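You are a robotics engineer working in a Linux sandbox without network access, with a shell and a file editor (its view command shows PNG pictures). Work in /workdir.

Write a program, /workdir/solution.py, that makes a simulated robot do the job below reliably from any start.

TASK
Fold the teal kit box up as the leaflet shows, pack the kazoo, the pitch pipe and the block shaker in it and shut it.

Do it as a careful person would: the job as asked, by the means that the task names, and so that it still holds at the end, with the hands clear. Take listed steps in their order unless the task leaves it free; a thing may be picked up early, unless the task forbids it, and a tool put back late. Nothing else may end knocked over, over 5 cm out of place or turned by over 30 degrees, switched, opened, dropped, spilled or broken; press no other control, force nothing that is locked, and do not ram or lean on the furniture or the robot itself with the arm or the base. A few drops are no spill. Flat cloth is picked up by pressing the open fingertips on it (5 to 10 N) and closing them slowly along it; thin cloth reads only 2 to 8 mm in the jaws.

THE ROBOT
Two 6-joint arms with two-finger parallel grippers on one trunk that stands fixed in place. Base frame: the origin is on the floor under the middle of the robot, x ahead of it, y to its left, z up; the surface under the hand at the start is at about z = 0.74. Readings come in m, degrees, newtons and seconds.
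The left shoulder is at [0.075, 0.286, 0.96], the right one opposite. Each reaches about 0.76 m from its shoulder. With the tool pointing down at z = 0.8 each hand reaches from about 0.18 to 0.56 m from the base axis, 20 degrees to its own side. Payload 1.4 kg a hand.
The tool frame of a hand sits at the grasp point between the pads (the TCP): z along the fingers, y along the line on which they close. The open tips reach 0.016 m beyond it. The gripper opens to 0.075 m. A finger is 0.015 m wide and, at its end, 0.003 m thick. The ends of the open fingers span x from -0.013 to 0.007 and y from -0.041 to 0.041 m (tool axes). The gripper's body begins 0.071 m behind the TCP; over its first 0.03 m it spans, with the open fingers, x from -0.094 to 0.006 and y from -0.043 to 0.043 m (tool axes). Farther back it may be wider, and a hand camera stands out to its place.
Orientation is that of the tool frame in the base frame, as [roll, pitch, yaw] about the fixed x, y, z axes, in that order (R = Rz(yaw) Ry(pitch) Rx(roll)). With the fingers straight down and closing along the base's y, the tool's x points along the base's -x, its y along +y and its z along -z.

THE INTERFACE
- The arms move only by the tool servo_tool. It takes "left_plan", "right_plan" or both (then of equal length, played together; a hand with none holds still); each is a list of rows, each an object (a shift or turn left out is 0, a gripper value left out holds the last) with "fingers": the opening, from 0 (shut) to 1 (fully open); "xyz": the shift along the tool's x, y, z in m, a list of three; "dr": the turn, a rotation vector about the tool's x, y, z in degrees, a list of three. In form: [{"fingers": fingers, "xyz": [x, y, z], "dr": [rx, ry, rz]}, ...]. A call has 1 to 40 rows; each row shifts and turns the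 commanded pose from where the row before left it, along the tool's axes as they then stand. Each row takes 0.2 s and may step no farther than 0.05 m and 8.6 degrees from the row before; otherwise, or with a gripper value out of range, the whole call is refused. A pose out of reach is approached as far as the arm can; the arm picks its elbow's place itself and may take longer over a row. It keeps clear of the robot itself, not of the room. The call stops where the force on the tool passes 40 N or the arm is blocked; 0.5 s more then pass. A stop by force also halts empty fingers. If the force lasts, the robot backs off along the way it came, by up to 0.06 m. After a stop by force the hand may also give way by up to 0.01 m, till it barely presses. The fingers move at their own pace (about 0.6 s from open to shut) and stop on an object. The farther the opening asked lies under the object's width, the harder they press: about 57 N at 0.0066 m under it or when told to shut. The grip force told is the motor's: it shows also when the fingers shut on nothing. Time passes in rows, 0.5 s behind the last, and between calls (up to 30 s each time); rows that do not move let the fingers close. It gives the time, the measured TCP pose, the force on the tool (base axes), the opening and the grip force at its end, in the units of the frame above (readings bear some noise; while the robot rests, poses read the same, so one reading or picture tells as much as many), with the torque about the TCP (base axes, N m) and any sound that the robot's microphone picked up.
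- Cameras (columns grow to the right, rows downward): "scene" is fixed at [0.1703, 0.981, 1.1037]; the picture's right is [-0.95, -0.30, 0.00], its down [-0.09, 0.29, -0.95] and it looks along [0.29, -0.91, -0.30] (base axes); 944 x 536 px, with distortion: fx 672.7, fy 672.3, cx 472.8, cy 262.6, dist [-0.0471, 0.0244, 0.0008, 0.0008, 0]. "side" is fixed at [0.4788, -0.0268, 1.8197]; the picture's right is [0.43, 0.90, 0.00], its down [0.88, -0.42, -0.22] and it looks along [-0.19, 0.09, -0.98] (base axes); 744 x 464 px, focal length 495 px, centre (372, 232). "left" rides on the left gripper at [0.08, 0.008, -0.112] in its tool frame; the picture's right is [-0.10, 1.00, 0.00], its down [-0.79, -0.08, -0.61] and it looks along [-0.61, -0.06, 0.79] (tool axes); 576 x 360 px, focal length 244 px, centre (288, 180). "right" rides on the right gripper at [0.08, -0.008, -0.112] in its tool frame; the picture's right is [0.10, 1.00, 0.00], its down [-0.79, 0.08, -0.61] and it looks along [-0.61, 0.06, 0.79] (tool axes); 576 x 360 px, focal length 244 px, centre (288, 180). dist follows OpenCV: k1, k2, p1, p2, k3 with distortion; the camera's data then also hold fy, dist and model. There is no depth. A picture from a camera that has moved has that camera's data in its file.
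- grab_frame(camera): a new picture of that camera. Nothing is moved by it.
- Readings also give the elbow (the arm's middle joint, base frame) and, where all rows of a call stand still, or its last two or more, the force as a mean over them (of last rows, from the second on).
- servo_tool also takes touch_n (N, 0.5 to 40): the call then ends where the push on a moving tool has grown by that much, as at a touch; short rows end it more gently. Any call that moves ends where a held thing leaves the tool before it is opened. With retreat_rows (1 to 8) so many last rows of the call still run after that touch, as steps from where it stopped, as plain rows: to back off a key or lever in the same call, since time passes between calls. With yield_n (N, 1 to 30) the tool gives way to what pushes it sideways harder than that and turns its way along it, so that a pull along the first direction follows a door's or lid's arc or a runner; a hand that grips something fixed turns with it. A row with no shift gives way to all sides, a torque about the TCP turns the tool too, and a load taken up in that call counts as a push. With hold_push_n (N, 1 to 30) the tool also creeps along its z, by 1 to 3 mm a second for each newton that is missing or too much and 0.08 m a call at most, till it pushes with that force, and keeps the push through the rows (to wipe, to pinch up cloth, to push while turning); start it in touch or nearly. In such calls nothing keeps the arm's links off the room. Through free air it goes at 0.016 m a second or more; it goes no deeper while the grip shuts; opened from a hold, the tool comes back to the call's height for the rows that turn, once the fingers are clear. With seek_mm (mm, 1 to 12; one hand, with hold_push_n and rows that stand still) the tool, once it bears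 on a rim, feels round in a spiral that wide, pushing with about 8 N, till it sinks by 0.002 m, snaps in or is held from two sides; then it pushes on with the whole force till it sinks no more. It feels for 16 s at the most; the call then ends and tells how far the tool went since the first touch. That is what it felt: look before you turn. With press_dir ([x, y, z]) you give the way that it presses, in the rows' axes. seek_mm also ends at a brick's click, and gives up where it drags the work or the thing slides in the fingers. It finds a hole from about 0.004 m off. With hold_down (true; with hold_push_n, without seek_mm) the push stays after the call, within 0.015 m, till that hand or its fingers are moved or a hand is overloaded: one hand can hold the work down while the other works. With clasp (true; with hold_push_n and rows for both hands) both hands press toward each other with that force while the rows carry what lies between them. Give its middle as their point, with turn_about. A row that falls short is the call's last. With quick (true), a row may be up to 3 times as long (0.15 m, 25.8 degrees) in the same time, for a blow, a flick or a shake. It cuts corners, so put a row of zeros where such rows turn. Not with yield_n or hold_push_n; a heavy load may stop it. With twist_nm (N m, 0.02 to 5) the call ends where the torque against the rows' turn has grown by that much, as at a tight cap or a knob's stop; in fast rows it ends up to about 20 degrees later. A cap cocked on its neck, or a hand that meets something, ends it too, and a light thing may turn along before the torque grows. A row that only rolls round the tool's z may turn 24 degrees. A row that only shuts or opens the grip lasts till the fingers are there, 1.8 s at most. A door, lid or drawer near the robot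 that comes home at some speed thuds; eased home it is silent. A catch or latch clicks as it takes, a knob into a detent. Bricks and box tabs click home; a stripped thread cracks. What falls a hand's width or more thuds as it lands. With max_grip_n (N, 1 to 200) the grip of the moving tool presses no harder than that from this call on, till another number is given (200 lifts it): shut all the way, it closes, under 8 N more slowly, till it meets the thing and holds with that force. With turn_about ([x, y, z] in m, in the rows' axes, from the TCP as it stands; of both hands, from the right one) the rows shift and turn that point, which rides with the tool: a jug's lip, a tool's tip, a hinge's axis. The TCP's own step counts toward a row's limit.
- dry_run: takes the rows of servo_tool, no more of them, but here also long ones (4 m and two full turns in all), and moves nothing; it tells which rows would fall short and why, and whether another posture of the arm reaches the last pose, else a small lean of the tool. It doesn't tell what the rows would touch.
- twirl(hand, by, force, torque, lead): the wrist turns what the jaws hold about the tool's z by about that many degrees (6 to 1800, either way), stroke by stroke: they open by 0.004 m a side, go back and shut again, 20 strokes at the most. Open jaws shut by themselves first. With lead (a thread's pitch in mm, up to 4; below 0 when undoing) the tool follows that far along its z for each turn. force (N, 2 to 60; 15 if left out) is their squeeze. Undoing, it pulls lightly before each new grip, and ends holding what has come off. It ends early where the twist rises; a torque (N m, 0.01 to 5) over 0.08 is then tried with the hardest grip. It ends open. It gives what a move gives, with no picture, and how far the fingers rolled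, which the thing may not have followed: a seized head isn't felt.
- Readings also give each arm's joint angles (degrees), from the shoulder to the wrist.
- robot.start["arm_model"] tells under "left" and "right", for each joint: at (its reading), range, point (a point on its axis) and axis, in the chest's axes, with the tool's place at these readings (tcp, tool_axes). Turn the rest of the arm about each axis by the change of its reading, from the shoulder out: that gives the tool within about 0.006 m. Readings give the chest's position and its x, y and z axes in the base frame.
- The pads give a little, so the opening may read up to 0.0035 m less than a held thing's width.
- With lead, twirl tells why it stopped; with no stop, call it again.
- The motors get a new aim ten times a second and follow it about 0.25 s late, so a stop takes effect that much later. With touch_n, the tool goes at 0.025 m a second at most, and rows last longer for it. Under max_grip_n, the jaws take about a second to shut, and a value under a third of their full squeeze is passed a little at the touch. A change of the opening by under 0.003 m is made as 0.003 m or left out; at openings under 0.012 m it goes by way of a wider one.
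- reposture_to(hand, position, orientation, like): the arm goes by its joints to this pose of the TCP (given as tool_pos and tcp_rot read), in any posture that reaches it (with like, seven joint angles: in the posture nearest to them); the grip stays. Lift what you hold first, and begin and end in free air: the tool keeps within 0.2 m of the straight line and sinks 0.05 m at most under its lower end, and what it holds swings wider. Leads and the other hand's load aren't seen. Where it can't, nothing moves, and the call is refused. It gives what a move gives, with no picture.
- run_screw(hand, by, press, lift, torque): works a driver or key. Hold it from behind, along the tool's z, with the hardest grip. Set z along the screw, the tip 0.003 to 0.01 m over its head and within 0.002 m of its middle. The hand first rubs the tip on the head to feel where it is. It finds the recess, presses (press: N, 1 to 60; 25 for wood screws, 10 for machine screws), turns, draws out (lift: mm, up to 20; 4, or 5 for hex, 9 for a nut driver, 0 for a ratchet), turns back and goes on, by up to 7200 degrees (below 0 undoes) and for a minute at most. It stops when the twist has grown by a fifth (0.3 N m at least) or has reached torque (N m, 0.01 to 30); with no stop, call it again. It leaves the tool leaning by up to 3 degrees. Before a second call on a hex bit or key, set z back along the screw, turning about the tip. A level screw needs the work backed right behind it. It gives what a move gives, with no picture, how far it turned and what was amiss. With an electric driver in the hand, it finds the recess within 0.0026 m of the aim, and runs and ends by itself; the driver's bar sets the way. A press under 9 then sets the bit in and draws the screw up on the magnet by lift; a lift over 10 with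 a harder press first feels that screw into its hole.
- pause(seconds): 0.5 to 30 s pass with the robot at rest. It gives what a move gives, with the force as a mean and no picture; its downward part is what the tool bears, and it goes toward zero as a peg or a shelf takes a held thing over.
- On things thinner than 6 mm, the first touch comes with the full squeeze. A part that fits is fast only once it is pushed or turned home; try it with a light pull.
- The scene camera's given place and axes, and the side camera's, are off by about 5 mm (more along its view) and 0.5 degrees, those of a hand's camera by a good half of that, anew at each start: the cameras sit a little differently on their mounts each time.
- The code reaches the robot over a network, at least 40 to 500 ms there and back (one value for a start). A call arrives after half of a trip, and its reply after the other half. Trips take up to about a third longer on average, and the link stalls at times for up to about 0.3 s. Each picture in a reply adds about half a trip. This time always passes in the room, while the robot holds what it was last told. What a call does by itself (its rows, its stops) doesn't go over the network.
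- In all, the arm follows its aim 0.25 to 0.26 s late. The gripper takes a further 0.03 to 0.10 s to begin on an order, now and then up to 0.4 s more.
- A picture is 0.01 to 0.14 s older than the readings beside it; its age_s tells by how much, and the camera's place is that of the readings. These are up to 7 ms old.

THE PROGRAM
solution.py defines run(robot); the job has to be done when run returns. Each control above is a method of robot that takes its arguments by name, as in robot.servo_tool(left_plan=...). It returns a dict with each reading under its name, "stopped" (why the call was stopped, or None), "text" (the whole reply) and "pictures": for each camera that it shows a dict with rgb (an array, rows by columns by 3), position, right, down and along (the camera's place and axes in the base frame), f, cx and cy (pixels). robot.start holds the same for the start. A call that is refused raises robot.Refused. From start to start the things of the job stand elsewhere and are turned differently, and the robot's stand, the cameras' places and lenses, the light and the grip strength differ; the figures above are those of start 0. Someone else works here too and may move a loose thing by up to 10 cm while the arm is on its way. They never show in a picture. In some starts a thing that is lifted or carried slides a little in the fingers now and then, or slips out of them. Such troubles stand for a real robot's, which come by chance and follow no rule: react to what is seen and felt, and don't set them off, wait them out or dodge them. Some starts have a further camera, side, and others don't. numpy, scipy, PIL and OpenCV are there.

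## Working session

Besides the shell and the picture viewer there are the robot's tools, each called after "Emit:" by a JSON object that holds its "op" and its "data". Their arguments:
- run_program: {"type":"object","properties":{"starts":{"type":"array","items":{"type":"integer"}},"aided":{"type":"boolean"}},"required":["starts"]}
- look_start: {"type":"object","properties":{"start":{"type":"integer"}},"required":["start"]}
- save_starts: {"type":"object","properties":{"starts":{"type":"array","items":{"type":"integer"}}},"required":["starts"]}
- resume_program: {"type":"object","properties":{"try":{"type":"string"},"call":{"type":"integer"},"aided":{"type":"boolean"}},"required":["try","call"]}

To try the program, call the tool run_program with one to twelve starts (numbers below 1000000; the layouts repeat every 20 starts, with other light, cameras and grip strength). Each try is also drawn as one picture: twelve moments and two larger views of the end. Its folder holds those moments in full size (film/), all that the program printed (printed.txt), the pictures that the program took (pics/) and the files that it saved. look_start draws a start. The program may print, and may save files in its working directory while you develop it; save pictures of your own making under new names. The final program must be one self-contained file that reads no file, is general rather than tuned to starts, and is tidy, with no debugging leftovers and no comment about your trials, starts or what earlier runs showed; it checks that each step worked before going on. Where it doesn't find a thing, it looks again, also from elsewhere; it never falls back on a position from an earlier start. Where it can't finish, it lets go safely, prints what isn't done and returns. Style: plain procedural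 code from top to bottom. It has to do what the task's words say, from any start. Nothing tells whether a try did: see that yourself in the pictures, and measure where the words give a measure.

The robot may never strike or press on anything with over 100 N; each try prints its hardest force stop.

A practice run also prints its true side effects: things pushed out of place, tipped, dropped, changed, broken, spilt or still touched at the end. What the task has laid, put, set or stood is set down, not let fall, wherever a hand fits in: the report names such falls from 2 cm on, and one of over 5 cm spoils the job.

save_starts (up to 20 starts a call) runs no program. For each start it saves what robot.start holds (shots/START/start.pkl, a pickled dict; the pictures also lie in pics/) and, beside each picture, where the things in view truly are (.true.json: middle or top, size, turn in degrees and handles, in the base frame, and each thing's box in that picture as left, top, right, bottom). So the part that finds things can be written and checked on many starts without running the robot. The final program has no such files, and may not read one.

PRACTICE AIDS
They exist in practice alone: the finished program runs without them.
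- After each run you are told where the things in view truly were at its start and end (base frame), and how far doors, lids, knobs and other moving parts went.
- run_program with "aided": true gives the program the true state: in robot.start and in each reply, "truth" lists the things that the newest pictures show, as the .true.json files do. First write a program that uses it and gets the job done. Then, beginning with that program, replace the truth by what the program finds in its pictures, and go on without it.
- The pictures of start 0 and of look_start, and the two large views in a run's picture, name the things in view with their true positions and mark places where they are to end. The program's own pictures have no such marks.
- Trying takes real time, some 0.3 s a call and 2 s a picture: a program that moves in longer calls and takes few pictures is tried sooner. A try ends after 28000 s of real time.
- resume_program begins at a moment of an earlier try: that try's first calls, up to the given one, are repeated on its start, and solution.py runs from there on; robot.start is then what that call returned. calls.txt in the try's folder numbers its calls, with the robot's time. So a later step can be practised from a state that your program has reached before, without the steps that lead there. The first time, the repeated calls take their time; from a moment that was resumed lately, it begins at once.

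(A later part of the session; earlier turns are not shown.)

```bash
cd /workdir && for r in 020 021 023 024 025 026 027; do echo == $r; grep -h "WT" runs/${r}_start13/log.txt | cut -c1-210 | sed 's/nFE[0-9]* //; s/fFE[0-9]* //; s/nBE[0-9]* //; s/fBE[0-9]* //; s/nS[0-9]* //; s/fS[0-9]* //' | head -22; done
```

```text
== 020
[112]    ear near front ear | nS=106.5 nFE=1.3 WT=0.3 IW=1.0 fS=79.9 nBE=-1.1 | box [366. 103.  -3.] z0 t0 | r [-75.9 -82.7  34.3] g0.0/39 F[-3.2 -4.6  1.4]
[114] near front ear | nS=79.2 nFE=1.2 WT=0.3 IW=1.0 fS=79.9 nBE=-1.1 | box [367. 103.  -3.] z0 t0 | l [-2.8 73.7  2.2] g0.0/0 F[ 0.8  0.2 17.3] | r [-64.3 -97.3  74.9] g0.0/38 F[-0.4 -0.7 -2.6]
[119]    ear far front ear | nS=79.2 FW=0.4 nFE=1.2 WT=0.4 IW=1.1 fS=79.9 nBE=-1.1 fFE=0.9 | box [366. 103.  -3.] z0 t0 | r [ 64.  -61.2  38.3] g0.0/39 F[-3.2 -4.5 -0.2]
[121] far front ear | nS=79.2 FW=0.4 nFE=1.2 WT=0.4 IW=1.1 fS=79.9 nBE=-1.1 fFE=0.9 | box [366. 103.  -3.] z0 t0 | l [-2.9 73.7  2.2] g0.0/0 F[ 0.3 -0.8 16. ] | r [ 62.2 -98.5  74.5] g0.0/40 F[-1.  -0.2 -2.1]
== 021
[122] d50 cmd [ -59.  -114.3   20.8] | nS=106.0 FW=-2.8 nFE=14.3 WT=0.6 IW=1.6 BW=0.6 fS=79.9 nBE=-1.1 | box [367. 103.  -3.] z1 t1 | r [ -76.5 -126.3   16.1] g0.0/40 F[-6.2 -3.9  0.7]
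[124] d70 cmd [ -50.1 -103.5   22.7] | nS=111.7 FW=-4.7 nFE=14.6 WT=1.1 IW=2.5 BW=1.1 fS=79.9 nBE=-1.1 | box [367. 103.  -3.] z2 t1 | r [ -72.5 -126.7   16.7] g0.0/40 F[-5.  -5.7  1.2]
[125] d90 cmd [-45.4 -90.2  23.7] | nS=115.0 FW=-5.9 nFE=14.8 WT=1.5 IW=3.1 BW=1.3 fS=79.9 nBE=-1.1 | box [367. 103.  -3.] z2 t1 | r [ -72.5 -125.4   17.2] g0.0/39 F[-4.8 -7.2  1.8]
[127] d110 cmd [-45.4 -76.1  23.7] | nS=119.5 FW=-6.2 nFE=12.6 WT=1.8 IW=3.0 BW=1.4 fS=79.9 nBE=-1.1 | box [367. 103.  -3.] z3 t1 | r [ -71.2 -118.7   18.2] g0.0/39 F[-5.  -7.3  2.4]
[128] d130 cmd [-50.2 -62.9  22.7] | nS=115.5 FW=-2.1 nFE=6.4 WT=0.9 IW=1.0 BW=0.5 fS=79.9 nBE=-1.1 | box [368. 104.  -2.] z1 t0 | r [-74.7 -99.8  19.5] g0.0/40 F[-4.  -7.2  1.2]
[129] held | nS=115.4 FW=-2.0 nFE=6.2 WT=0.9 IW=1.0 BW=0.4 fS=79.9 nBE=-1.1 | box [369. 105.  -2.] z1 t0 | r [-73.9 -99.   19.3] g0.0/39 F[-3.3 -7.2  1.6]
[132] end | nS=79.2 nFE=1.1 WT=0.7 IW=0.7 fS=79.9 nBE=-1.1 | box [370. 104.  -2.] z0 t0 | l [-3.6 72.4  2.1] g0.0/0 F[-0.6  1.2 16.8] | r [ -51.1 -102.    74. ] g0.0/40 F[ 0.8 -0.2 -1. ]
== 023
[173]    r32 gNone roll 27.4 a 10.7/18 s 2.2 | nS=73.0 nFE=80.0 WT=24.9 IW=16.4 fS=85.1 nBE=83.2 fFE=98.7 fBE=79.8 | box [369. 101.  -5.] z1 t0 | l [ -15.3 -139.4    8.6] g57.0/0 F[-5.6 -6.  28.9]
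[175] inner wall seen 12.3 n57/68 | nS=73.0 nFE=79.9 WT=8.9 IW=3.1 fS=80.3 nBE=83.2 fFE=78.7 fBE=79.8 | box [372. 103.  -6.] z1 t0
[181]    closed roll -2.5 a 20.5/20 s 9.9 | nS=73.0 nFE=79.9 WT=8.9 IW=3.1 fS=80.2 nBE=83.1 fFE=78.6 fBE=79.8 | box [371. 101.  -6.] z1 t0 | l [ -13.9 -144.7   -2. ] g68.5/8 F[ 0.7 -0.8 26.9]
[183]    r32 gNone roll 27.7 a 9.7/20 s 6.0 | nS=73.0 nFE=79.9 WT=29.3 IW=16.4 fS=88.1 nBE=83.1 fFE=81.6 fBE=79.7 | box [372. 102.  -6.] z1 t0 | l [ -20.  -137.7    8.3] g55.4/0 F[-5.1 -6.7 28.1]
[185] inner wall seen 16.5 n57/65 | nS=73.0 nFE=79.9 WT=11.8 IW=3.6 fS=80.3 nBE=83.1 fFE=77.8 fBE=79.7 | box [373. 103.  -6.] z1 t0
[191]    closed roll -2.2 a 24.6/21 s 12.5 | nS=73.0 nFE=79.9 WT=11.8 IW=3.6 fS=80.2 nBE=83.1 fFE=77.8 fBE=79.7 | box [373. 101.  -6.] z1 t0 | l [ -16.4 -143.7   -2. ] g72.0/5 F[ 2.9 -5.9 27.2]
[193]    r32 gNone roll 29.6 a 16.0/21 s 13.5 | nS=73.0 nFE=79.8 WT=41.8 IW=20.3 fS=80.2 nBE=83.0 fFE=77.8 fBE=79.6 | box [373. 102.  -6.] z1 t0 | l [ -17.4 -133.9    9.6] g56.3/9 F[-0.7 -3.  27.1]
[195] inner wall seen 28.4 n59/70 | nS=73.0 nFE=79.8 WT=19.6 IW=6.4 fS=79.9 nBE=83.0 fFE=73.0 fBE=79.6 | box [373. 102.  -6.] z1 t0
[201]    closed roll -2.5 a 25.2/25 s 21.0 | nS=73.0 nFE=79.8 WT=19.6 IW=6.4 fS=79.9 nBE=83.0 fFE=73.0 fBE=79.6 | box [373. 100.  -6.] z1 t0 | l [ -13.2 -140.6   -2.4] g69.4/8 F[-1.1 -0.6 27.1]
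[203]    r32 gNone roll 29.2 a 21.1/25 s 23.2 | nS=73.0 nFE=79.8 WT=56.3 IW=23.4 fS=79.9 nBE=83.0 fFE=73.0 fBE=79.6 | box [373. 100.  -6.] z1 t0 | l [ -14.2 -128.5    9.4] g51.8/0 F[ 1.2 -3.  27.8]
[205] inner wall seen 41.4 n52/56 | nS=73.0 nFE=79.8 WT=29.5 IW=9.6 fS=79.8 nBE=83.0 fFE=71.6 fBE=79.6 | box [373. 100.  -6.] z1 t0
[212]    r29 g22.09500000000001 roll 27.6 a 43.8/31 s 24.5 | nS=73.0 nFE=83.8 WT=124.2 IW=16.9 fS=80.1 nBE=83.0 fFE=83.7 fBE=79.6 | box [373.  98.  -6.] z1 t0 | l [ -16.7 -106.5    0.9] g21.8/0 F[ 0.  -1.4 27.2
[214] inner wall seen 70.0 n0/60 | nS=73.0 nFE=80.1 WT=71.5 IW=9.8 fS=80.1 nBE=83.0 fFE=77.8 fBE=79.6 | box [373.  98.  -6.] z1 t0
[221]    closed roll -2.3 a 24.1/18 s 7.3 | nS=73.0 nFE=80.1 WT=71.5 IW=9.8 fS=80.1 nBE=83.0 fFE=77.8 fBE=79.6 | box [373.  97.  -6.] z0 t0 | l [ -17.5 -101.9   -2.4] g72.6/5 F[ 1.7 -2.1 25.8]
[223]    r32 gNone roll 29.3 a 14.9/18 s 0.6 | nS=73.0 FW=32.6 nFE=80.0 WT=84.1 IW=10.7 fS=80.1 nBE=82.9 fFE=77.8 fBE=79.6 | box [372.  95.  -6.] z0 t0 | l [-17.4 -95.1  12.4] g59.2/0 F[-0.5 -3.2 28.2]
[225] fw | nS=73.0 FW=13.4 nFE=80.0 WT=71.7 IW=10.7 fS=80.1 nBE=82.9 fFE=77.8 fBE=79.6 | box [372.  95.  -6.] z1 t0
[231]    closed roll -2.5 a 21.6/18 s 18.5 | nS=73.0 FW=13.4 nFE=80.0 WT=71.7 IW=10.7 fS=80.1 nBE=82.9 fFE=77.8 fBE=79.6 | box [372.  93.  -6.] z0 t0 | l [-15.1 -98.6  -2.3] g66.9/5 F[ 2.4 -3.8 27. ]
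[233]    r32 gNone roll 30.0 a 16.9/18 s 19.1 | nS=73.0 FW=59.2 nFE=85.3 WT=78.0 IW=9.9 fS=78.0 nBE=82.9 fFE=80.8 fBE=79.5 | box [372.  93.  -6.] z0 t0 | l [-14.7 -90.6  11.2] g52.8/9 F[ 0.7 -3.5 26.1]
[235] fw | nS=73.0 FW=31.1 nFE=80.1 WT=71.9 IW=9.9 fS=78.0 nBE=82.9 fFE=78.6 fBE=79.5 | box [372.  93.  -6.] z1 t0
== 024
[247] under | nS=73.0 FW=31.9 nFE=80.0 WT=71.9 IW=10.1 fS=78.0 nBE=82.9 fFE=78.6 fBE=74.8 | box [373.  96.  -6.] z0 t0 | r [ -16.6 -105.9   37.1] g74.2/0 F[ 1.8  1.1 -1.5]
[249] (-108, 12, 45, 75) | nS=73.0 FW=31.9 nFE=80.0 WT=71.9 IW=10.1 fS=78.0 nBE=82.9 fFE=78.6 fBE=74.7 | box [373.  96.  -6.] z0 t0 | r [-16.3 -82.2  37.6] g74.2/0 F[-1.7 -2.4  1.8]
[250] (-100, 15, 45, 75) | nS=73.0 FW=35.1 nFE=80.0 WT=71.9 IW=10.1 fS=78.0 nBE=82.9 fFE=78.6 fBE=74.7 | box [373.  96.  -6.] z0 t0 | r [-16.3 -77.4  37.3] g74.2/0 F[-0.3 -1.7  1.2]
[251] (-93, 22, 45, 70) | nS=73.0 FW=41.3 nFE=80.0 WT=71.9 IW=10.1 fS=78.0 nBE=82.9 fFE=78.6 fBE=74.7 | box [373.  96.  -6.] z0 t0 | r [-16.2 -74.6  40.1] g71.4/1 F[-0.6 -2.  -2.2]
[252] (-86, 25, 45, 60) | nS=73.0 FW=49.2 nFE=80.0 WT=71.8 IW=10.1 fS=78.0 nBE=82.9 fFE=78.6 fBE=74.6 | box [373.  96.  -6.] z0 t0 | r [-16.4 -73.5  37.8] g60.8/1 F[-2.2 -3.   0. ]
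[254] (-86, 22, 30, 48) | nS=73.0 FW=52.6 nFE=80.0 WT=71.8 IW=10.1 fS=78.0 nBE=82.9 fFE=78.6 fBE=74.5 | box [373.  96.  -6.] z0 t0 | r [-17.5 -76.3  27. ] g49.3/1 F[-2.9 -5.1  0.9]
[255] (-86, 19, 15, 40) | nS=73.0 FW=60.9 nFE=88.6 WT=76.5 IW=12.7 fS=77.4 nBE=82.9 fFE=83.1 fBE=74.5 | box [373.  96.  -6.] z0 t0 | r [-17.9 -75.7  22.1] g46.7/13 F[-3.9 -4.7  0.2]
[257] (-86, 15, 5, 28) | nS=74.0 FW=68.4 nFE=99.7 WT=76.5 IW=13.4 fS=77.7 nBE=82.9 fFE=93.5 fBE=74.5 | box [373.  96.  -6.] z0 t0 | r [-17.9 -74.3  20.3] g46.4/13 F[-3.7 -4.9  2. ]
[258] (-87, 14, 0, 18) | nS=74.8 FW=70.7 nFE=103.4 WT=76.5 IW=13.9 fS=78.3 nBE=82.9 fFE=96.9 fBE=74.5 | box [373.  96.  -6.] z0 t0 | r [-17.7 -75.2  19.5] g46.1/11 F[-3.3 -3.8  1.8]
[260] (-87, 14, 0, 14) | nS=74.9 FW=68.7 nFE=101.2 WT=77.3 IW=14.0 fS=78.4 nBE=82.9 fFE=94.7 fBE=74.4 | box [373.  96.  -6.] z0 t0 | r [-16.3 -77.4  19.3] g45.8/9 F[-0.1  2.3  0.3]
[261] squeeze | nS=75.1 FW=67.7 nFE=100.3 WT=76.4 IW=16.0 fS=78.6 nBE=82.9 fFE=93.7 fBE=74.4 | box [373.  96.  -6.] z0 t0 | r [-15.4 -78.8  19.2] g45.1/24 F[2.1 2.1 0.6]
[264] open | nS=75.3 FW=67.1 nFE=100.0 WT=76.4 IW=16.8 fS=78.8 nBE=82.9 fFE=93.2 fBE=74.4 | box [373.  96.  -6.] z0 t0 | r [-15.3 -79.3  19. ] g45.1/24 F[2.  2.1 0.7]
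[266] up | nS=75.4 FW=60.5 nFE=81.3 WT=70.3 IW=16.9 BW=12.6 fS=78.8 nBE=82.9 fFE=81.7 fBE=74.3 | box [373.  93.  -6.] z19 t13 | r [-14.7 -78.3  60.8] g45.1/24 F[ -2.    0.7 -10.9]
== 025
[245] (-108, 14, 45, 75, (2, 2)) O [-102.7   20.5] I [-51.3  74.5] lean 46 | nS=73.0 FW=43.8 nFE=80.0 WT=71.9 IW=10.1 fS=78.0 nBE=82.9 fFE=78.6 fBE=74.8 | box [373.  96.  -6.] z0 t0
[246] (-96, 22, 45, 75, (3, 2)) O [-96.8  23.9] I [-44.   76.6] lean 45 | nS=73.0 FW=54.1 nFE=80.0 WT=71.9 IW=10.1 fS=77.9 nBE=82.9 fFE=78.9 fBE=74.8 | box [373.  96.  -6.] z0 t0
[247] (-87, 27, 45, 75, (5, 1)) O [-89.4  28.2] I [-36.2  80.5] lean 45 | nS=73.0 FW=70.6 nFE=89.2 WT=66.9 IW=10.1 fS=76.9 nBE=82.9 fFE=84.8 fBE=74.7 | box [373.  96.  -6.] z0 t0
[249] (-85, 27, 45, 60, (6, 0)) O [-86.5  28.2] I [-42.6  71.1] lean 44 | nS=73.0 FW=78.0 nFE=96.6 WT=63.2 IW=9.4 fS=76.9 nBE=82.9 fFE=91.9 fBE=73.5 | box [373.  97.  -6.] z0 t0
[250] (-85, 22, 30, 45, (6, -1)) O [-84.2  28.2] I [-37.3  56.9] lean 32 | nS=78.0 FW=82.1 nFE=108.7 WT=70.1 IW=14.3 fS=80.4 nBE=82.9 fFE=102.3 fBE=73.3 | box [373.  97.  -6.] z0 t0
[252] (-85, 18, 15, 36, (5, -2)) O [-83.5  27.9] I [-34.   43.1] lean 17 | nS=88.0 FW=85.1 nFE=114.8 WT=81.6 IW=15.7 fS=87.8 nBE=82.9 fFE=106.3 fBE=73.3 | box [373.  97.  -6.] z0 t0
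[254] (-85, 14, 5, 26, (4, -2)) O [-86.9  26.8] I [-37.7  33.5] lean 8 | nS=92.1 FW=81.5 nFE=109.2 WT=88.2 IW=18.9 fS=90.8 nBE=82.9 fFE=99.9 fBE=73.3 | box [373.  97.  -6.] z0 t0
[255] (-86, 13, 0, 18, (2, -2)) O [-88.9  26.5] I [-39.1  29.7] lean 4 | nS=92.1 FW=81.7 nFE=109.1 WT=87.5 IW=20.0 fS=90.8 nBE=82.9 fFE=100.0 fBE=73.3 | box [373.  97.  -6.] z0 t0
[257] (-87, 13, 0, 14, (1, -1)) O [-89.5  27.3] I [-39.7  30.5] lean 4 | nS=92.1 FW=81.7 nFE=108.8 WT=87.4 IW=20.0 fS=90.7 nBE=82.9 fFE=99.8 fBE=73.3 | box [373.  97.  -6.] z0 t0
[258] squeeze | nS=92.1 FW=80.8 nFE=107.5 WT=87.4 IW=20.8 fS=90.7 nBE=82.9 fFE=98.4 fBE=73.3 | box [373.  97.  -6.] z0 t0 | r [-12.3 -67.   28.6] g49.6/25 F[-0.9  1.8  2.6]
[261] open | nS=79.5 FW=59.1 nFE=81.6 WT=72.2 IW=9.1 fS=80.8 nBE=82.9 fFE=82.3 fBE=73.3 | box [373.  97.  -6.] z0 t0 | r [-11.  -77.7  23.5] g60.5/0 F[-1.5 -0.6  1.7]
[263] up | nS=79.5 FW=46.2 nFE=80.1 WT=72.1 IW=9.1 fS=80.8 nBE=82.9 fFE=78.7 fBE=73.3 | box [373.  97.  -6.] z0 t0 | r [-13.4 -83.7  87.2] g60.5/0 F[-0.3 -0.7 -1.8]
== 026
[228] gripped O [-149.7   30. ] I [-126.    33.7] g24 lean 9 | nS=73.0 nFE=80.1 WT=71.5 IW=9.8 fS=80.1 nBE=83.0 fFE=77.8 fBE=73.3 | box [373.  98.  -6.] z0 t0
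[229] s0.25 O [-134.7   48.9] I [-132.1   49.2] g3 lean 6 | nS=73.0 FW=8.5 nFE=80.1 WT=69.3 IW=8.4 fS=80.1 nBE=83.0 fFE=77.8 fBE=73.1 | box [373.  98.  -6.] z0 t0
[230] s0.5 O [-128.4   58.3] I [-125.8   58.5] g3 lean 3 | nS=73.0 FW=20.4 nFE=80.1 WT=63.9 IW=6.9 fS=80.1 nBE=83.0 fFE=77.8 fBE=72.9 | box [373.  98.  -6.] z0 t0
[231] s0.75 O [-114.7   71.6] I [-111.5   71.6] g3 lean 0 | nS=73.0 FW=40.4 nFE=80.1 WT=53.5 IW=4.1 fS=80.1 nBE=83.0 fFE=77.8 fBE=72.4 | box [373.  98.  -6.] z0 t0
[232] s1 O [-86.2  77.9] I [-80.8  77.9] g5 lean 0 | nS=73.0 FW=62.3 nFE=80.1 WT=53.0 IW=4.3 fS=80.1 nBE=83.0 fFE=82.9 fBE=72.4 | box [373.  98.  -6.] z0 t0
[234] (-87, 72, 0, 18, (5, 0)) O [-61.3  79.4] I [-43.2  81.1] g18 lean 5 | nS=73.0 FW=28.9 nFE=80.1 WT=65.3 IW=10.6 fS=80.1 nBE=83.0 fFE=78.7 fBE=72.3 | box [373.  98.  -6.] z0 t0
[235] (-87, 30, 0, 18, (5, -3)) O [-61.2  28. ] I [-43.   29.5] g18 lean 5 | nS=73.0 FW=28.9 nFE=80.1 WT=65.3 IW=10.6 fS=80.1 nBE=83.0 fFE=78.7 fBE=72.3 | box [373.  98.  -6.] z0 t0
[236] (-86, 31, 0, 18, (5, 0)) O [-57.3  35.9] I [-39.1  37.5] g18 lean 5 | nS=73.0 FW=28.9 nFE=80.1 WT=65.3 IW=10.6 fS=80.1 nBE=83.0 fFE=78.7 fBE=72.3 | box [373.  98.  -6.] z0 t0
[238] (-86, 31, 10, 75, (5, 0)) O [-57.9  38.6] I [14.4 58.3] g75 lean 15 | nS=73.0 FW=28.9 nFE=80.1 WT=65.3 IW=10.6 fS=80.1 nBE=83.0 fFE=78.7 fBE=72.1 | box [373.  98.  -6.] z0 t0
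[239] (-86, 31, 60, 75, (5, 0)) O [-73.1  44. ] I [-38.7 110.4] g75 lean 63 | nS=73.0 FW=0.6 nFE=80.1 WT=78.1 IW=10.6 fS=80.1 nBE=83.0 fFE=78.7 fBE=72.0 | box [373.  98.  -6.] z0 t0
[241] (-86, 31, 60, 42, (5, 0)) O [-72.6  45.3] I [-53.9  83.1] g42 lean 63 | nS=73.0 FW=1.0 nFE=80.1 WT=80.9 IW=10.8 fS=80.1 nBE=83.0 fFE=78.7 fBE=72.0 | box [373.  98.  -6.] z0 t0
[243] (-86, 26, 36, 40, (5, -3)) O [-74.   28.3] I [-43.1  52.8] g39 lean 38 | nS=73.0 FW=10.7 nFE=80.1 WT=71.2 IW=10.6 fS=80.1 nBE=83.0 fFE=78.7 fBE=71.9 | box [373.  98.  -6.] z0 t0
[244] (-86, 22, 20, 34, (4, -4)) O [-75.3  16.7] I [-44.4  29.1] g33 lean 22 | nS=73.0 FW=10.7 nFE=80.1 WT=71.2 IW=10.6 fS=80.1 nBE=83.0 fFE=78.7 fBE=71.9 | box [373.  98.  -6.] z0 t0
[246] (-86, 18, 6, 26, (3, -4)) O [-77.6   9.7] I [-50.3  13.4] g28 lean 8 | nS=73.0 FW=10.7 nFE=80.1 WT=71.2 IW=10.6 fS=80.1 nBE=82.9 fFE=78.6 fBE=71.8 | box [373.  98.  -6.] z0 t0
[247] (-86, 16, 0, 18, (2, -3)) O [-78.7   9.4] I [-60.5   9.8] g18 lean 1 | nS=73.0 FW=10.7 nFE=80.1 WT=71.2 IW=10.6 fS=80.1 nBE=82.9 fFE=78.6 fBE=71.8 | box [373.  98.  -6.] z0 t0
[249] (-87, 16, 0, 13, (1, -1)) O [-83.   12.2] I [-70.5  12.3] g12 lean 1 | nS=73.0 FW=10.7 nFE=80.1 WT=71.2 IW=10.6 fS=80.1 nBE=82.9 fFE=78.6 fBE=71.8 | box [373.  98.  -6.] z0 t0
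[250] squeeze O [-82.7  12.7] I [-82.7  12.7] g0 lean 0 | nS=73.0 FW=10.7 nFE=80.1 WT=71.2 IW=10.6 fS=80.1 nBE=82.9 fFE=78.6 fBE=71.7 | box [373.  98.  -6.] z0 t0
[253] open | nS=73.0 FW=10.7 nFE=80.1 WT=71.0 IW=10.5 fS=80.1 nBE=82.9 fFE=78.6 fBE=71.7 | box [373.  98.  -6.] z0 t0 | r [-14.9 -83.1  12.7] g59.8/0 F[ 2.6  2.7 -1.8]
[255] up | nS=73.0 FW=10.7 nFE=80.1 WT=70.9 IW=10.4 fS=80.1 nBE=82.9 fFE=78.6 fBE=71.7 | box [373.  98.  -6.] z0 t0 | r [-13.9 -84.3  96.8] g59.8/0 F[-2.3 -1.7 -1.8]
== 027
[229] gripped O [-136.2   20.4] I [-134.    20.8] g2 lean 9 | nS=73.0 nFE=80.1 WT=71.6 IW=9.9 fS=80.1 nBE=83.0 fFE=77.8 fBE=73.6 | box [373.  98.  -6.] z0 t0
[230] s0.25 O [-132.8   34.6] I [-130.6   34.8] g2 lean 7 | nS=73.0 FW=16.4 nFE=80.1 WT=59.9 IW=7.2 fS=80.1 nBE=83.0 fFE=77.8 fBE=73.3 | box [373.  98.  -6.] z0 t0
[231] s0.5 O [-123.4   49.4] I [-121.2   49.6] g2 lean 4 | nS=73.0 FW=38.1 nFE=80.1 WT=44.5 IW=3.8 fS=80.1 nBE=83.0 fFE=77.8 fBE=72.0 | box [372.  98.  -6.] z0 t0
[232] s0.75 O [-107.9   61. ] I [-105.7   61.1] g2 lean 2 | nS=73.0 FW=61.1 nFE=80.1 WT=28.0 fS=80.2 nBE=83.0 fFE=82.6 fBE=71.9 | box [372.  98.  -6.] z0 t0
[233] s1 O [-84.1  66.9] I [-81.9  66.9] g2 lean 1 | nS=73.0 FW=90.7 nFE=91.4 WT=5.5 IW=-5.8 fS=80.2 nBE=83.0 fFE=90.9 fBE=71.8 | box [372.  98.  -6.] z0 t0
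[235] (-87, 60, 0, 3, (5, 0), 0) O [-84.3  66.4] I [-81.7  66.5] g3 lean 1 | nS=73.0 FW=90.7 nFE=91.4 WT=5.8 IW=-5.8 fS=80.2 nBE=83.0 fFE=90.9 fBE=71.8 | box [372.  98.  -7.] z0 t0
[236] (-87, 60, 0, 8, (3, -2)) O [-85.5  65.4] I [-77.5  65.4] g8 lean 0 | nS=73.0 FW=84.8 nFE=87.8 WT=23.3 IW=-5.7 fS=80.2 nBE=83.0 fFE=88.4 fBE=71.7 | box [372.  98.  -7.] z0 t0
[237] (-87, 30, 0, 10, (4, -3)) O [-85.2  60.3] I [-71.1  60.5] g14 lean 1 | nS=73.0 FW=78.2 nFE=85.5 WT=44.7 IW=-7.3 fS=80.2 nBE=83.0 fFE=86.9 fBE=71.6 | box [372.  98.  -7.] z0 t0
[238] (-86, 31, 0, 18, (5, 0)) O [-77.7  60.3] I [-58.8  61. ] g19 lean 2 | nS=73.0 FW=85.3 nFE=93.2 WT=44.6 IW=-5.9 fS=80.2 nBE=83.0 fFE=89.7 fBE=71.6 | box [372.  98.  -7.] z0 t0
[240] (-86, 31, 10, 75, (5, 0)) O [-66.2  51.2] I [ 6.4 69.6] g75 lean 14 | nS=80.1 FW=92.3 nFE=118.8 WT=71.3 IW=3.0 fS=83.1 nBE=83.0 fFE=110.6 fBE=71.4 | box [372.  98.  -7.] z0 t0
[241] (-86, 31, 60, 75, (5, 0)) O [-69.5  53.4] I [-36.9 120.8] g75 lean 64 | nS=79.7 FW=90.8 nFE=116.0 WT=71.4 IW=3.0 fS=82.8 nBE=83.0 fFE=108.1 fBE=71.4 | box [372.  98.  -7.] z0 t0
[243] (-86, 31, 60, 42, (5, 0)) O [-67.9  57.5] I [-51.3  94.4] g41 lean 65 | nS=80.0 FW=86.1 nFE=101.5 WT=67.7 IW=4.1 fS=82.4 nBE=83.0 fFE=96.8 fBE=71.4 | box [372.  98.  -7.] z0 t0
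[245] (-86, 26, 36, 40, (5, -3)) O [-60.8  52. ] I [-31.3  79.9] g41 lean 43 | nS=82.8 FW=91.6 nFE=109.8 WT=68.5 IW=8.9 fS=84.2 nBE=82.9 fFE=104.3 fBE=71.4 | box [372.  98.  -7.] z0 t0
[246] (-86, 22, 20, 34, (4, -4)) O [-60.   49.4] I [-29.4  64.8] g34 lean 27 | nS=84.1 FW=91.4 nFE=110.5 WT=71.0 IW=10.9 fS=85.0 nBE=82.9 fFE=104.6 fBE=71.4 | box [372.  98.  -7.] z0 t0
[248] (-86, 18, 6, 26, (3, -4)) O [-59.8  42.3] I [-35.7  47.3] g25 lean 12 | nS=91.5 FW=91.2 nFE=108.3 WT=87.6 IW=11.4 fS=90.8 nBE=82.9 fFE=104.3 fBE=71.4 | box [372.  98.  -7.] z0 t0
[249] (-86, 16, 0, 18, (2, -3)) O [-60.   41.8] I [-41.5  43.7] g19 lean 6 | nS=91.7 FW=91.1 nFE=108.0 WT=88.3 IW=11.3 fS=91.1 nBE=82.9 fFE=104.1 fBE=71.4 | box [372.  98.  -7.] z0 t0
[251] (-87, 16, 0, 13, (1, -1)) O [-61.7  42.3] I [-49.5  43.5] g12 lean 6 | nS=91.7 FW=91.1 nFE=107.6 WT=88.5 IW=11.3 fS=91.1 nBE=82.9 fFE=104.0 fBE=71.4 | box [372.  98.  -7.] z0 t0
[253] squeeze O [-61.3  41.9] I [-61.3  41.9] g0 lean 4 | nS=91.7 FW=90.7 nFE=106.8 WT=89.5 IW=10.5 fS=90.7 nBE=82.9 fFE=93.1 fBE=71.4 | box [372.  98.  -7.] z0 t0
[256] open | nS=91.7 FW=85.8 nFE=98.7 WT=94.1 IW=12.6 fS=89.5 nBE=82.9 fFE=89.3 fBE=71.4 | box [372.  98.  -6.] z0 t0 | r [-11.6 -38.7  46.9] g58.9/0 F[0.  7.4 8.3]
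[258] up | nS=79.5 FW=48.7 nFE=80.1 WT=42.6 IW=1.8 fS=85.2 nBE=82.9 fFE=82.9 fBE=71.4 | box [372.  98.  -6.] z0 t0 | r [-14.3 -82.6  97.7] g59.5/0 F[ 1.7  1.3 -1.1]
```

```bash
cd /workdir && grep -l "(-53, 28" runs/*/log.txt; f=$(grep -l "(-53, 28" runs/*/log.txt | tail -1); grep -B7 -A10 "(-53, 28" $f | cut -c1-230 | sed 's/[nf]BE=*[0-9.]* //g; s/| box.*t[0-9]//' | head -24
```

```text
runs/031_start13/log.txt
[235] (-53, 28, 0, 46, (0, -6)) O [-96.9  37.2] I [-50.5  37.9] g46 lean 1 | nS=91.8 FW=91.0 nFE=108.9 WT=82.9 IW=19.9 fS=90.0 fFE=101.1 
[236] (-64, 22, 0, 23, (0, -6)) O [-87.5  36.2] I [-61.6  36.4] g26 lean 1 | nS=91.8 FW=90.8 nFE=104.4 WT=66.9 IW=50.9 fS=88.7 fFE=96.2 
[237] (-64, 20, 0, 34, (0, -6)) O [-95.8  21.1] I [-61.9  21.6] g34 lean 1 | nS=89.9 FW=88.0 nFE=89.9 WT=96.2 IW=44.1 fS=89.9 fFE=89.5 
[238] (-68, 18, 0, 19, (0, -5)) O [-89.   19.7] I [-69.5  19.6] g20 lean -0 | nS=90.0 FW=88.7 nFE=89.5 WT=97.6 IW=60.3 fS=90.0 fFE=89.5 
[239] (-68, 17, 0, 29, (0, -4)) O [-92.5  11.5] I [-63.7  12. ] g29 lean 1 | nS=89.9 FW=88.4 nFE=89.5 WT=96.6 IW=56.0 fS=89.9 fFE=89.5 
[240] (-69, 18, -3, 19, (0, -1)) O [-88.9  12.5] I [-67.1  11.8] g22 lean -2 | nS=89.1 FW=90.5 nFE=90.0 WT=87.8 IW=71.7 fS=89.2 fFE=90.0 
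== state half after call 240
[241] (-72, 19, -3, 17, (0, 0), 8) O [-89.3  13.4] I [-79.7  12.9] g10 lean -3 | nS=89.1 FW=90.5 nFE=90.0 WT=70.0 IW=110.1 fS=89.1 fFE=90.0 
[242] (-74, 20, 0, 15, (0, 0), 8) O [-88.7  13.4] I [-79.7  13.3] g9 lean -0 | nS=88.6 FW=90.0 nFE=89.6 WT=70.1 IW=110.0 fS=88.7 fFE=89.6 
[243] (-75, 21, 5, 13, (0, 0), 6) O [-88.3  13.6] I [-79.   14.2] g9 lean 4 | nS=88.5 FW=90.0 nFE=89.6 WT=68.2 IW=111.8 fS=88.7 fFE=89.6 
[244] (-76, 21, 10, 12, (0, 0), 6) O [-89.1  13.3] I [-77.4  15.1] g12 lean 9 | nS=88.5 FW=89.9 nFE=89.6 WT=63.0 IW=113.2 fS=88.6 fFE=89.6 
```

```bash
cd /workdir; for d in runs/054_* runs/055_start1 runs/055_start10 runs/055_start5 runs/055_start6; do echo == $d; grep "pinch\|!!" $d/log.txt | cut -c1-150 | uniq | head -14; done
```

```text
== runs/054_start1
!! The box is folded, packed and shut.
== runs/054_start10
!! The box is folded, packed and shut.
== runs/054_start16
!! The box is folded, packed and shut.
== runs/054_start6
!! The box is folded, packed and shut.
== runs/055_start1
     pinch fS i27 g75 F14 A0 | i17 g75 F15 A0 | i17 g60 F16 A0 | i19 g40 F21 A0 bias -4
     pinch fS i19 g75 F14 A0 | i22 g75 F15 A0 | i21 g66 F14 A0 | i22 g41 F21 A0 bias -2
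     pinch fS i20 g75 F15 A0 | i21 g64 F16 A0 | i21 g39 F21 A6 bias -2
     pinch fS i21 g75 F15 A6 | i21 g64 F15 A6 | i17 g40 F18 A20 bias -2
     pinch fS i26 g75 F16 A20 | i23 g65 F15 A20 | i20 g46 F18 A72 bias -2
     pinch fS i28 g75 F14 A40 | i26 g51 F13 A54 | i29 g48 F22 A90 | i27 g28 F24 A116 | i27 g27 F24 A117 | i26 g17 F22 A133 bias -2
     pinch nS  bias 0
!! Trying to fold the sides up: a move was cut short (out of reach).
     pinch nS  bias 0
!! Trying to fold the sides up: a move was cut short (out of reach).
     pinch nS  bias 0
!! Trying to fold the sides up: a move was cut short (out of reach).
!! Not done: fold the sides up; fold the front ears in; fold the back ears in; fold the front wall up and lock its inner wall; fold the lid's wings an
== runs/055_start10
!! Trying to make room for the folding: a move was cut short (out of reach).
!! Not done: make room for the folding; fold the sides up; fold the front ears in; fold the back ears in; fold the front wall up and lock its inner wa
== runs/055_start5
!! Trying to fold the sides up: the box does not slide to where it can be folded.
!! Not done: fold the sides up; fold the front ears in; fold the back ears in; fold the front wall up and lock its inner wall; fold the lid's wings an
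== runs/055_start6
!! Trying to fold the sides up: the box does not slide to where it can be folded.
!! Not done: fold the sides up; fold the front ears in; fold the back ears in; fold the front wall up and lock its inner wall; fold the lid's wings an
```

```bash
cd /workdir && cat runs/055_start1/calls.txt | sed -n '1,3p' | cut -c1-400; grep -n "FAILED" runs/055_start1/log.txt runs/055_start10/log.txt | cut -c1-200; ls runs/055_start1
```

```text
1 2.6 s servo_tool
2 4.5 s servo_tool
3 4.8 s grab_frame
runs/055_start1/log.txt:32:[125 322s real 296] FAILED | fS80 | box [322.  99.   0.] | l [-90.8   0.8  38.7] g74.9 | r [ -24.8 -512.3  250.7] g0.0
runs/055_start1/log.txt:36:[133 344s real 312] FAILED | fS80 | box [322.  99.   0.] | l [-90.7   1.2  40.4] g74.9 | r [ -24.  -512.5  250.7] g0.0
runs/055_start1/log.txt:40:[141 365s real 327] FAILED | fS80 | box [322.  99.   0.] | l [-91.2  -0.5  41.6] g74.6 | r [ -24.3 -512.3  250.8] g0.0
runs/055_start10/log.txt:14:[25 53s real 36] FAILED |  | box [384. 251. -10.] | l [-105.   158.9  252.3] g0.0 | r [ -41.4 -272.8   21.8] g57.8
runs/055_start10/log.txt:17:[37 77s real 52] FAILED |  | box [384. 251. -10.] | l [-107.4  155.1  251.3] g0.0 | r [ -41.6 -272.7   18.7] g58.0
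runs/055_start10/log.txt:20:[49 100s real 69] FAILED |  | box [384. 251. -10.] | l [-107.5  154.2  250.3] g0.0 | r [ -43.2 -273.6   22.4] g57.8
c
calls.txt
film
film.png
log.txt
pics
printed.txt
solution.py
st_0.pkl
st_1.pkl
trace.txt
v
```

```bash
cd /workdir && head -c 3500 runs/053_start3/log.txt; tail -30 runs/053_start3/solution.py | cut -c1-220
```

```text
   resync right [-0.6 -0.7 -0.5] [-0.3  0.   0.4]
   resync left [-0.5  0.3 -0.3] [-0.2  0.2 -0.3]
left -90 (0, 0)
   0.05 BB....
   0.1 BB....
   0.15 BB....
   0.2 BB....
   0.25 BB....
   0.3 BB....
left -90 (25, 0)
   0.05 BB....
   0.1 BB....
   0.15 BB....
   0.2 BB....
   0.25 BB....
   0.3 BB....
left 0 (0, 0)
   0.05 ......
   0.1 ......
   0.15 ......
   0.2 B.....
   0.25 BBB...
   0.3 BBB...
right 90 (0, 0)
   -0.14 BB....
   -0.2 BB....
   -0.3 BB....
right 90 (20, 0)
   -0.14 BB....
   -0.2 BB....
   -0.3 BB....
right 45 (0, 0)
   -0.14 BB....
   -0.2 BB....
   -0.3 BB....
right 0 (0, 0)
   -0.14 ......
   -0.2 B.....
   -0.3 BBB...
right -70 (0, 0)
   -0.14 BB....
   -0.2 BB....
   -0.3 BB....
left hand would fall short: row 9, 10 (row 9: the arm would meet the robot's body; short by 0.041 m and 1.0 degrees; no clear posture reaches the last pose from here; it does with the tool turned by [0.0, 30.0, 0.0] degrees about the base axes)
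left hand would fall short: row 10 (row 10: the arm would meet the robot's body; short by 0.039 m and 0.0 degrees; no clear posture reaches the last pose from here; it does with the tool turned by [0.0, 15.0, 0.0] degrees about the base axes)
every row is in reach
left hand would fall short: row 8, 9, 10 (row 8: the arm would meet the robot's body; short by 0.003 m and 2.0 degrees; no clear posture reaches the last pose from here; it does with the tool turned by [0.0, 30.0, 0.0] degrees about the base axes)
left hand would fall short: row 7, 8, 9, 10 (row 7: the arm would meet the robot's body; short by 0.029 m and 2.0 degrees; no clear posture reaches the last pose from here; it does with the tool turned by [0.0, 15.0, 0.0] degrees about the base axes)
left hand would fall short: row 8 (row 8: the arm would meet the robot's body; short by 0.01 m and 1.0 degrees; another posture of the arm reaches the last pose)
        log('ERR', repr(e), [f'{f.name}:{f.line[:70]}' for f in traceback.extract_tb(e.__traceback__)[1:-1]][:4])
        try: say('end'); shot('scene', 'err')
        except Exception: pass
def finger(xyz, R, gap, toward, cmd=None, push=(0, 0, 0)):
    y = R[:, 1] * np.sign(R[:, 1] @ toward)
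    return at(np.array(xyz, float) - y * gap / 2, R, gap if cmd is None else cmd, push)
def stiff(h):
    q = read_joints(h); qc = inverse(h, *S['hand'][h]['command'], q)[0]
    p, R, pts, ax = forward(h, q); F = np.array(S['reply'][h + '_force']); T = np.array(S['reply'][h + '_ft_torque'])
    tau = np.cross(ax, p - pts) @ F + ax @ T
    log('   dq', (qc - q).round(2).tolist(), 'tau', tau.round(2).tolist(), 'K', -tau / np.radians(qc - q))
def exp(robot):
    begin(Spy(robot)); park('right'); park('left')
    def probe(h, p, R):
        st = S['hand'][h]; keep_ = dict(st); q0 = st['q']
        qa, m1 = inverse(h, p + [0, 0, 0.08] - R @ TIP, R, q0); qb, m2 = inverse(h, p - R @ TIP, R, qa)
        if max(m1, m2) > 0.002: return 'k'
        rows = [row_to(h, q0 + (qa - q0) * s, 75) for s in np.linspace(.125, 1, 8)] + [row_to(h, qa + (qb - qa) * s, 75) for s in (.5, 1)]
        st.update(keep_)
        r = S['robot'].dry_run(**{h + '_plan': rows}); t = r['text'] if isinstance(r, dict) else str(r)
        D.setdefault('texts', {}).setdefault(re.sub(r'[-\d.]+', '#', t)[:150], t)
        return 'B' if 'body' in t else 'A' if 'other arm' in t else 'x' if 'short' in t and 'no row' not in t.lower() else '.'
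    xs = (0.17, 0.19, 0.21, 0.23, 0.25, 0.27)
    for yaw, lean in ((-90, (0, 0)), (-90, (25, 0)), (0, (0, 0))):
        log('left', yaw, lean)
        for y in (0.05, 0.1, 0.15, 0.2, 0.25, 0.3): log('  ', y, ''.join(probe('left', np.array([x, y, 0.74]), aim(yaw, lean)) for x in xs))
    for yaw, lean in ((90, (0, 0)), (90, (20, 0)), (45, (0, 0)), (0, (0, 0)), (-70, (0, 0))):
        log('right', yaw, lean)
        for y in (-0.14, -0.2, -0.3): log('  ', y, ''.join(probe('right', np.array([x, y, 0.743]), aim(yaw, lean)) for x in xs))
    for t in list(D['texts'].values())[:6]: log(t[:500])
```

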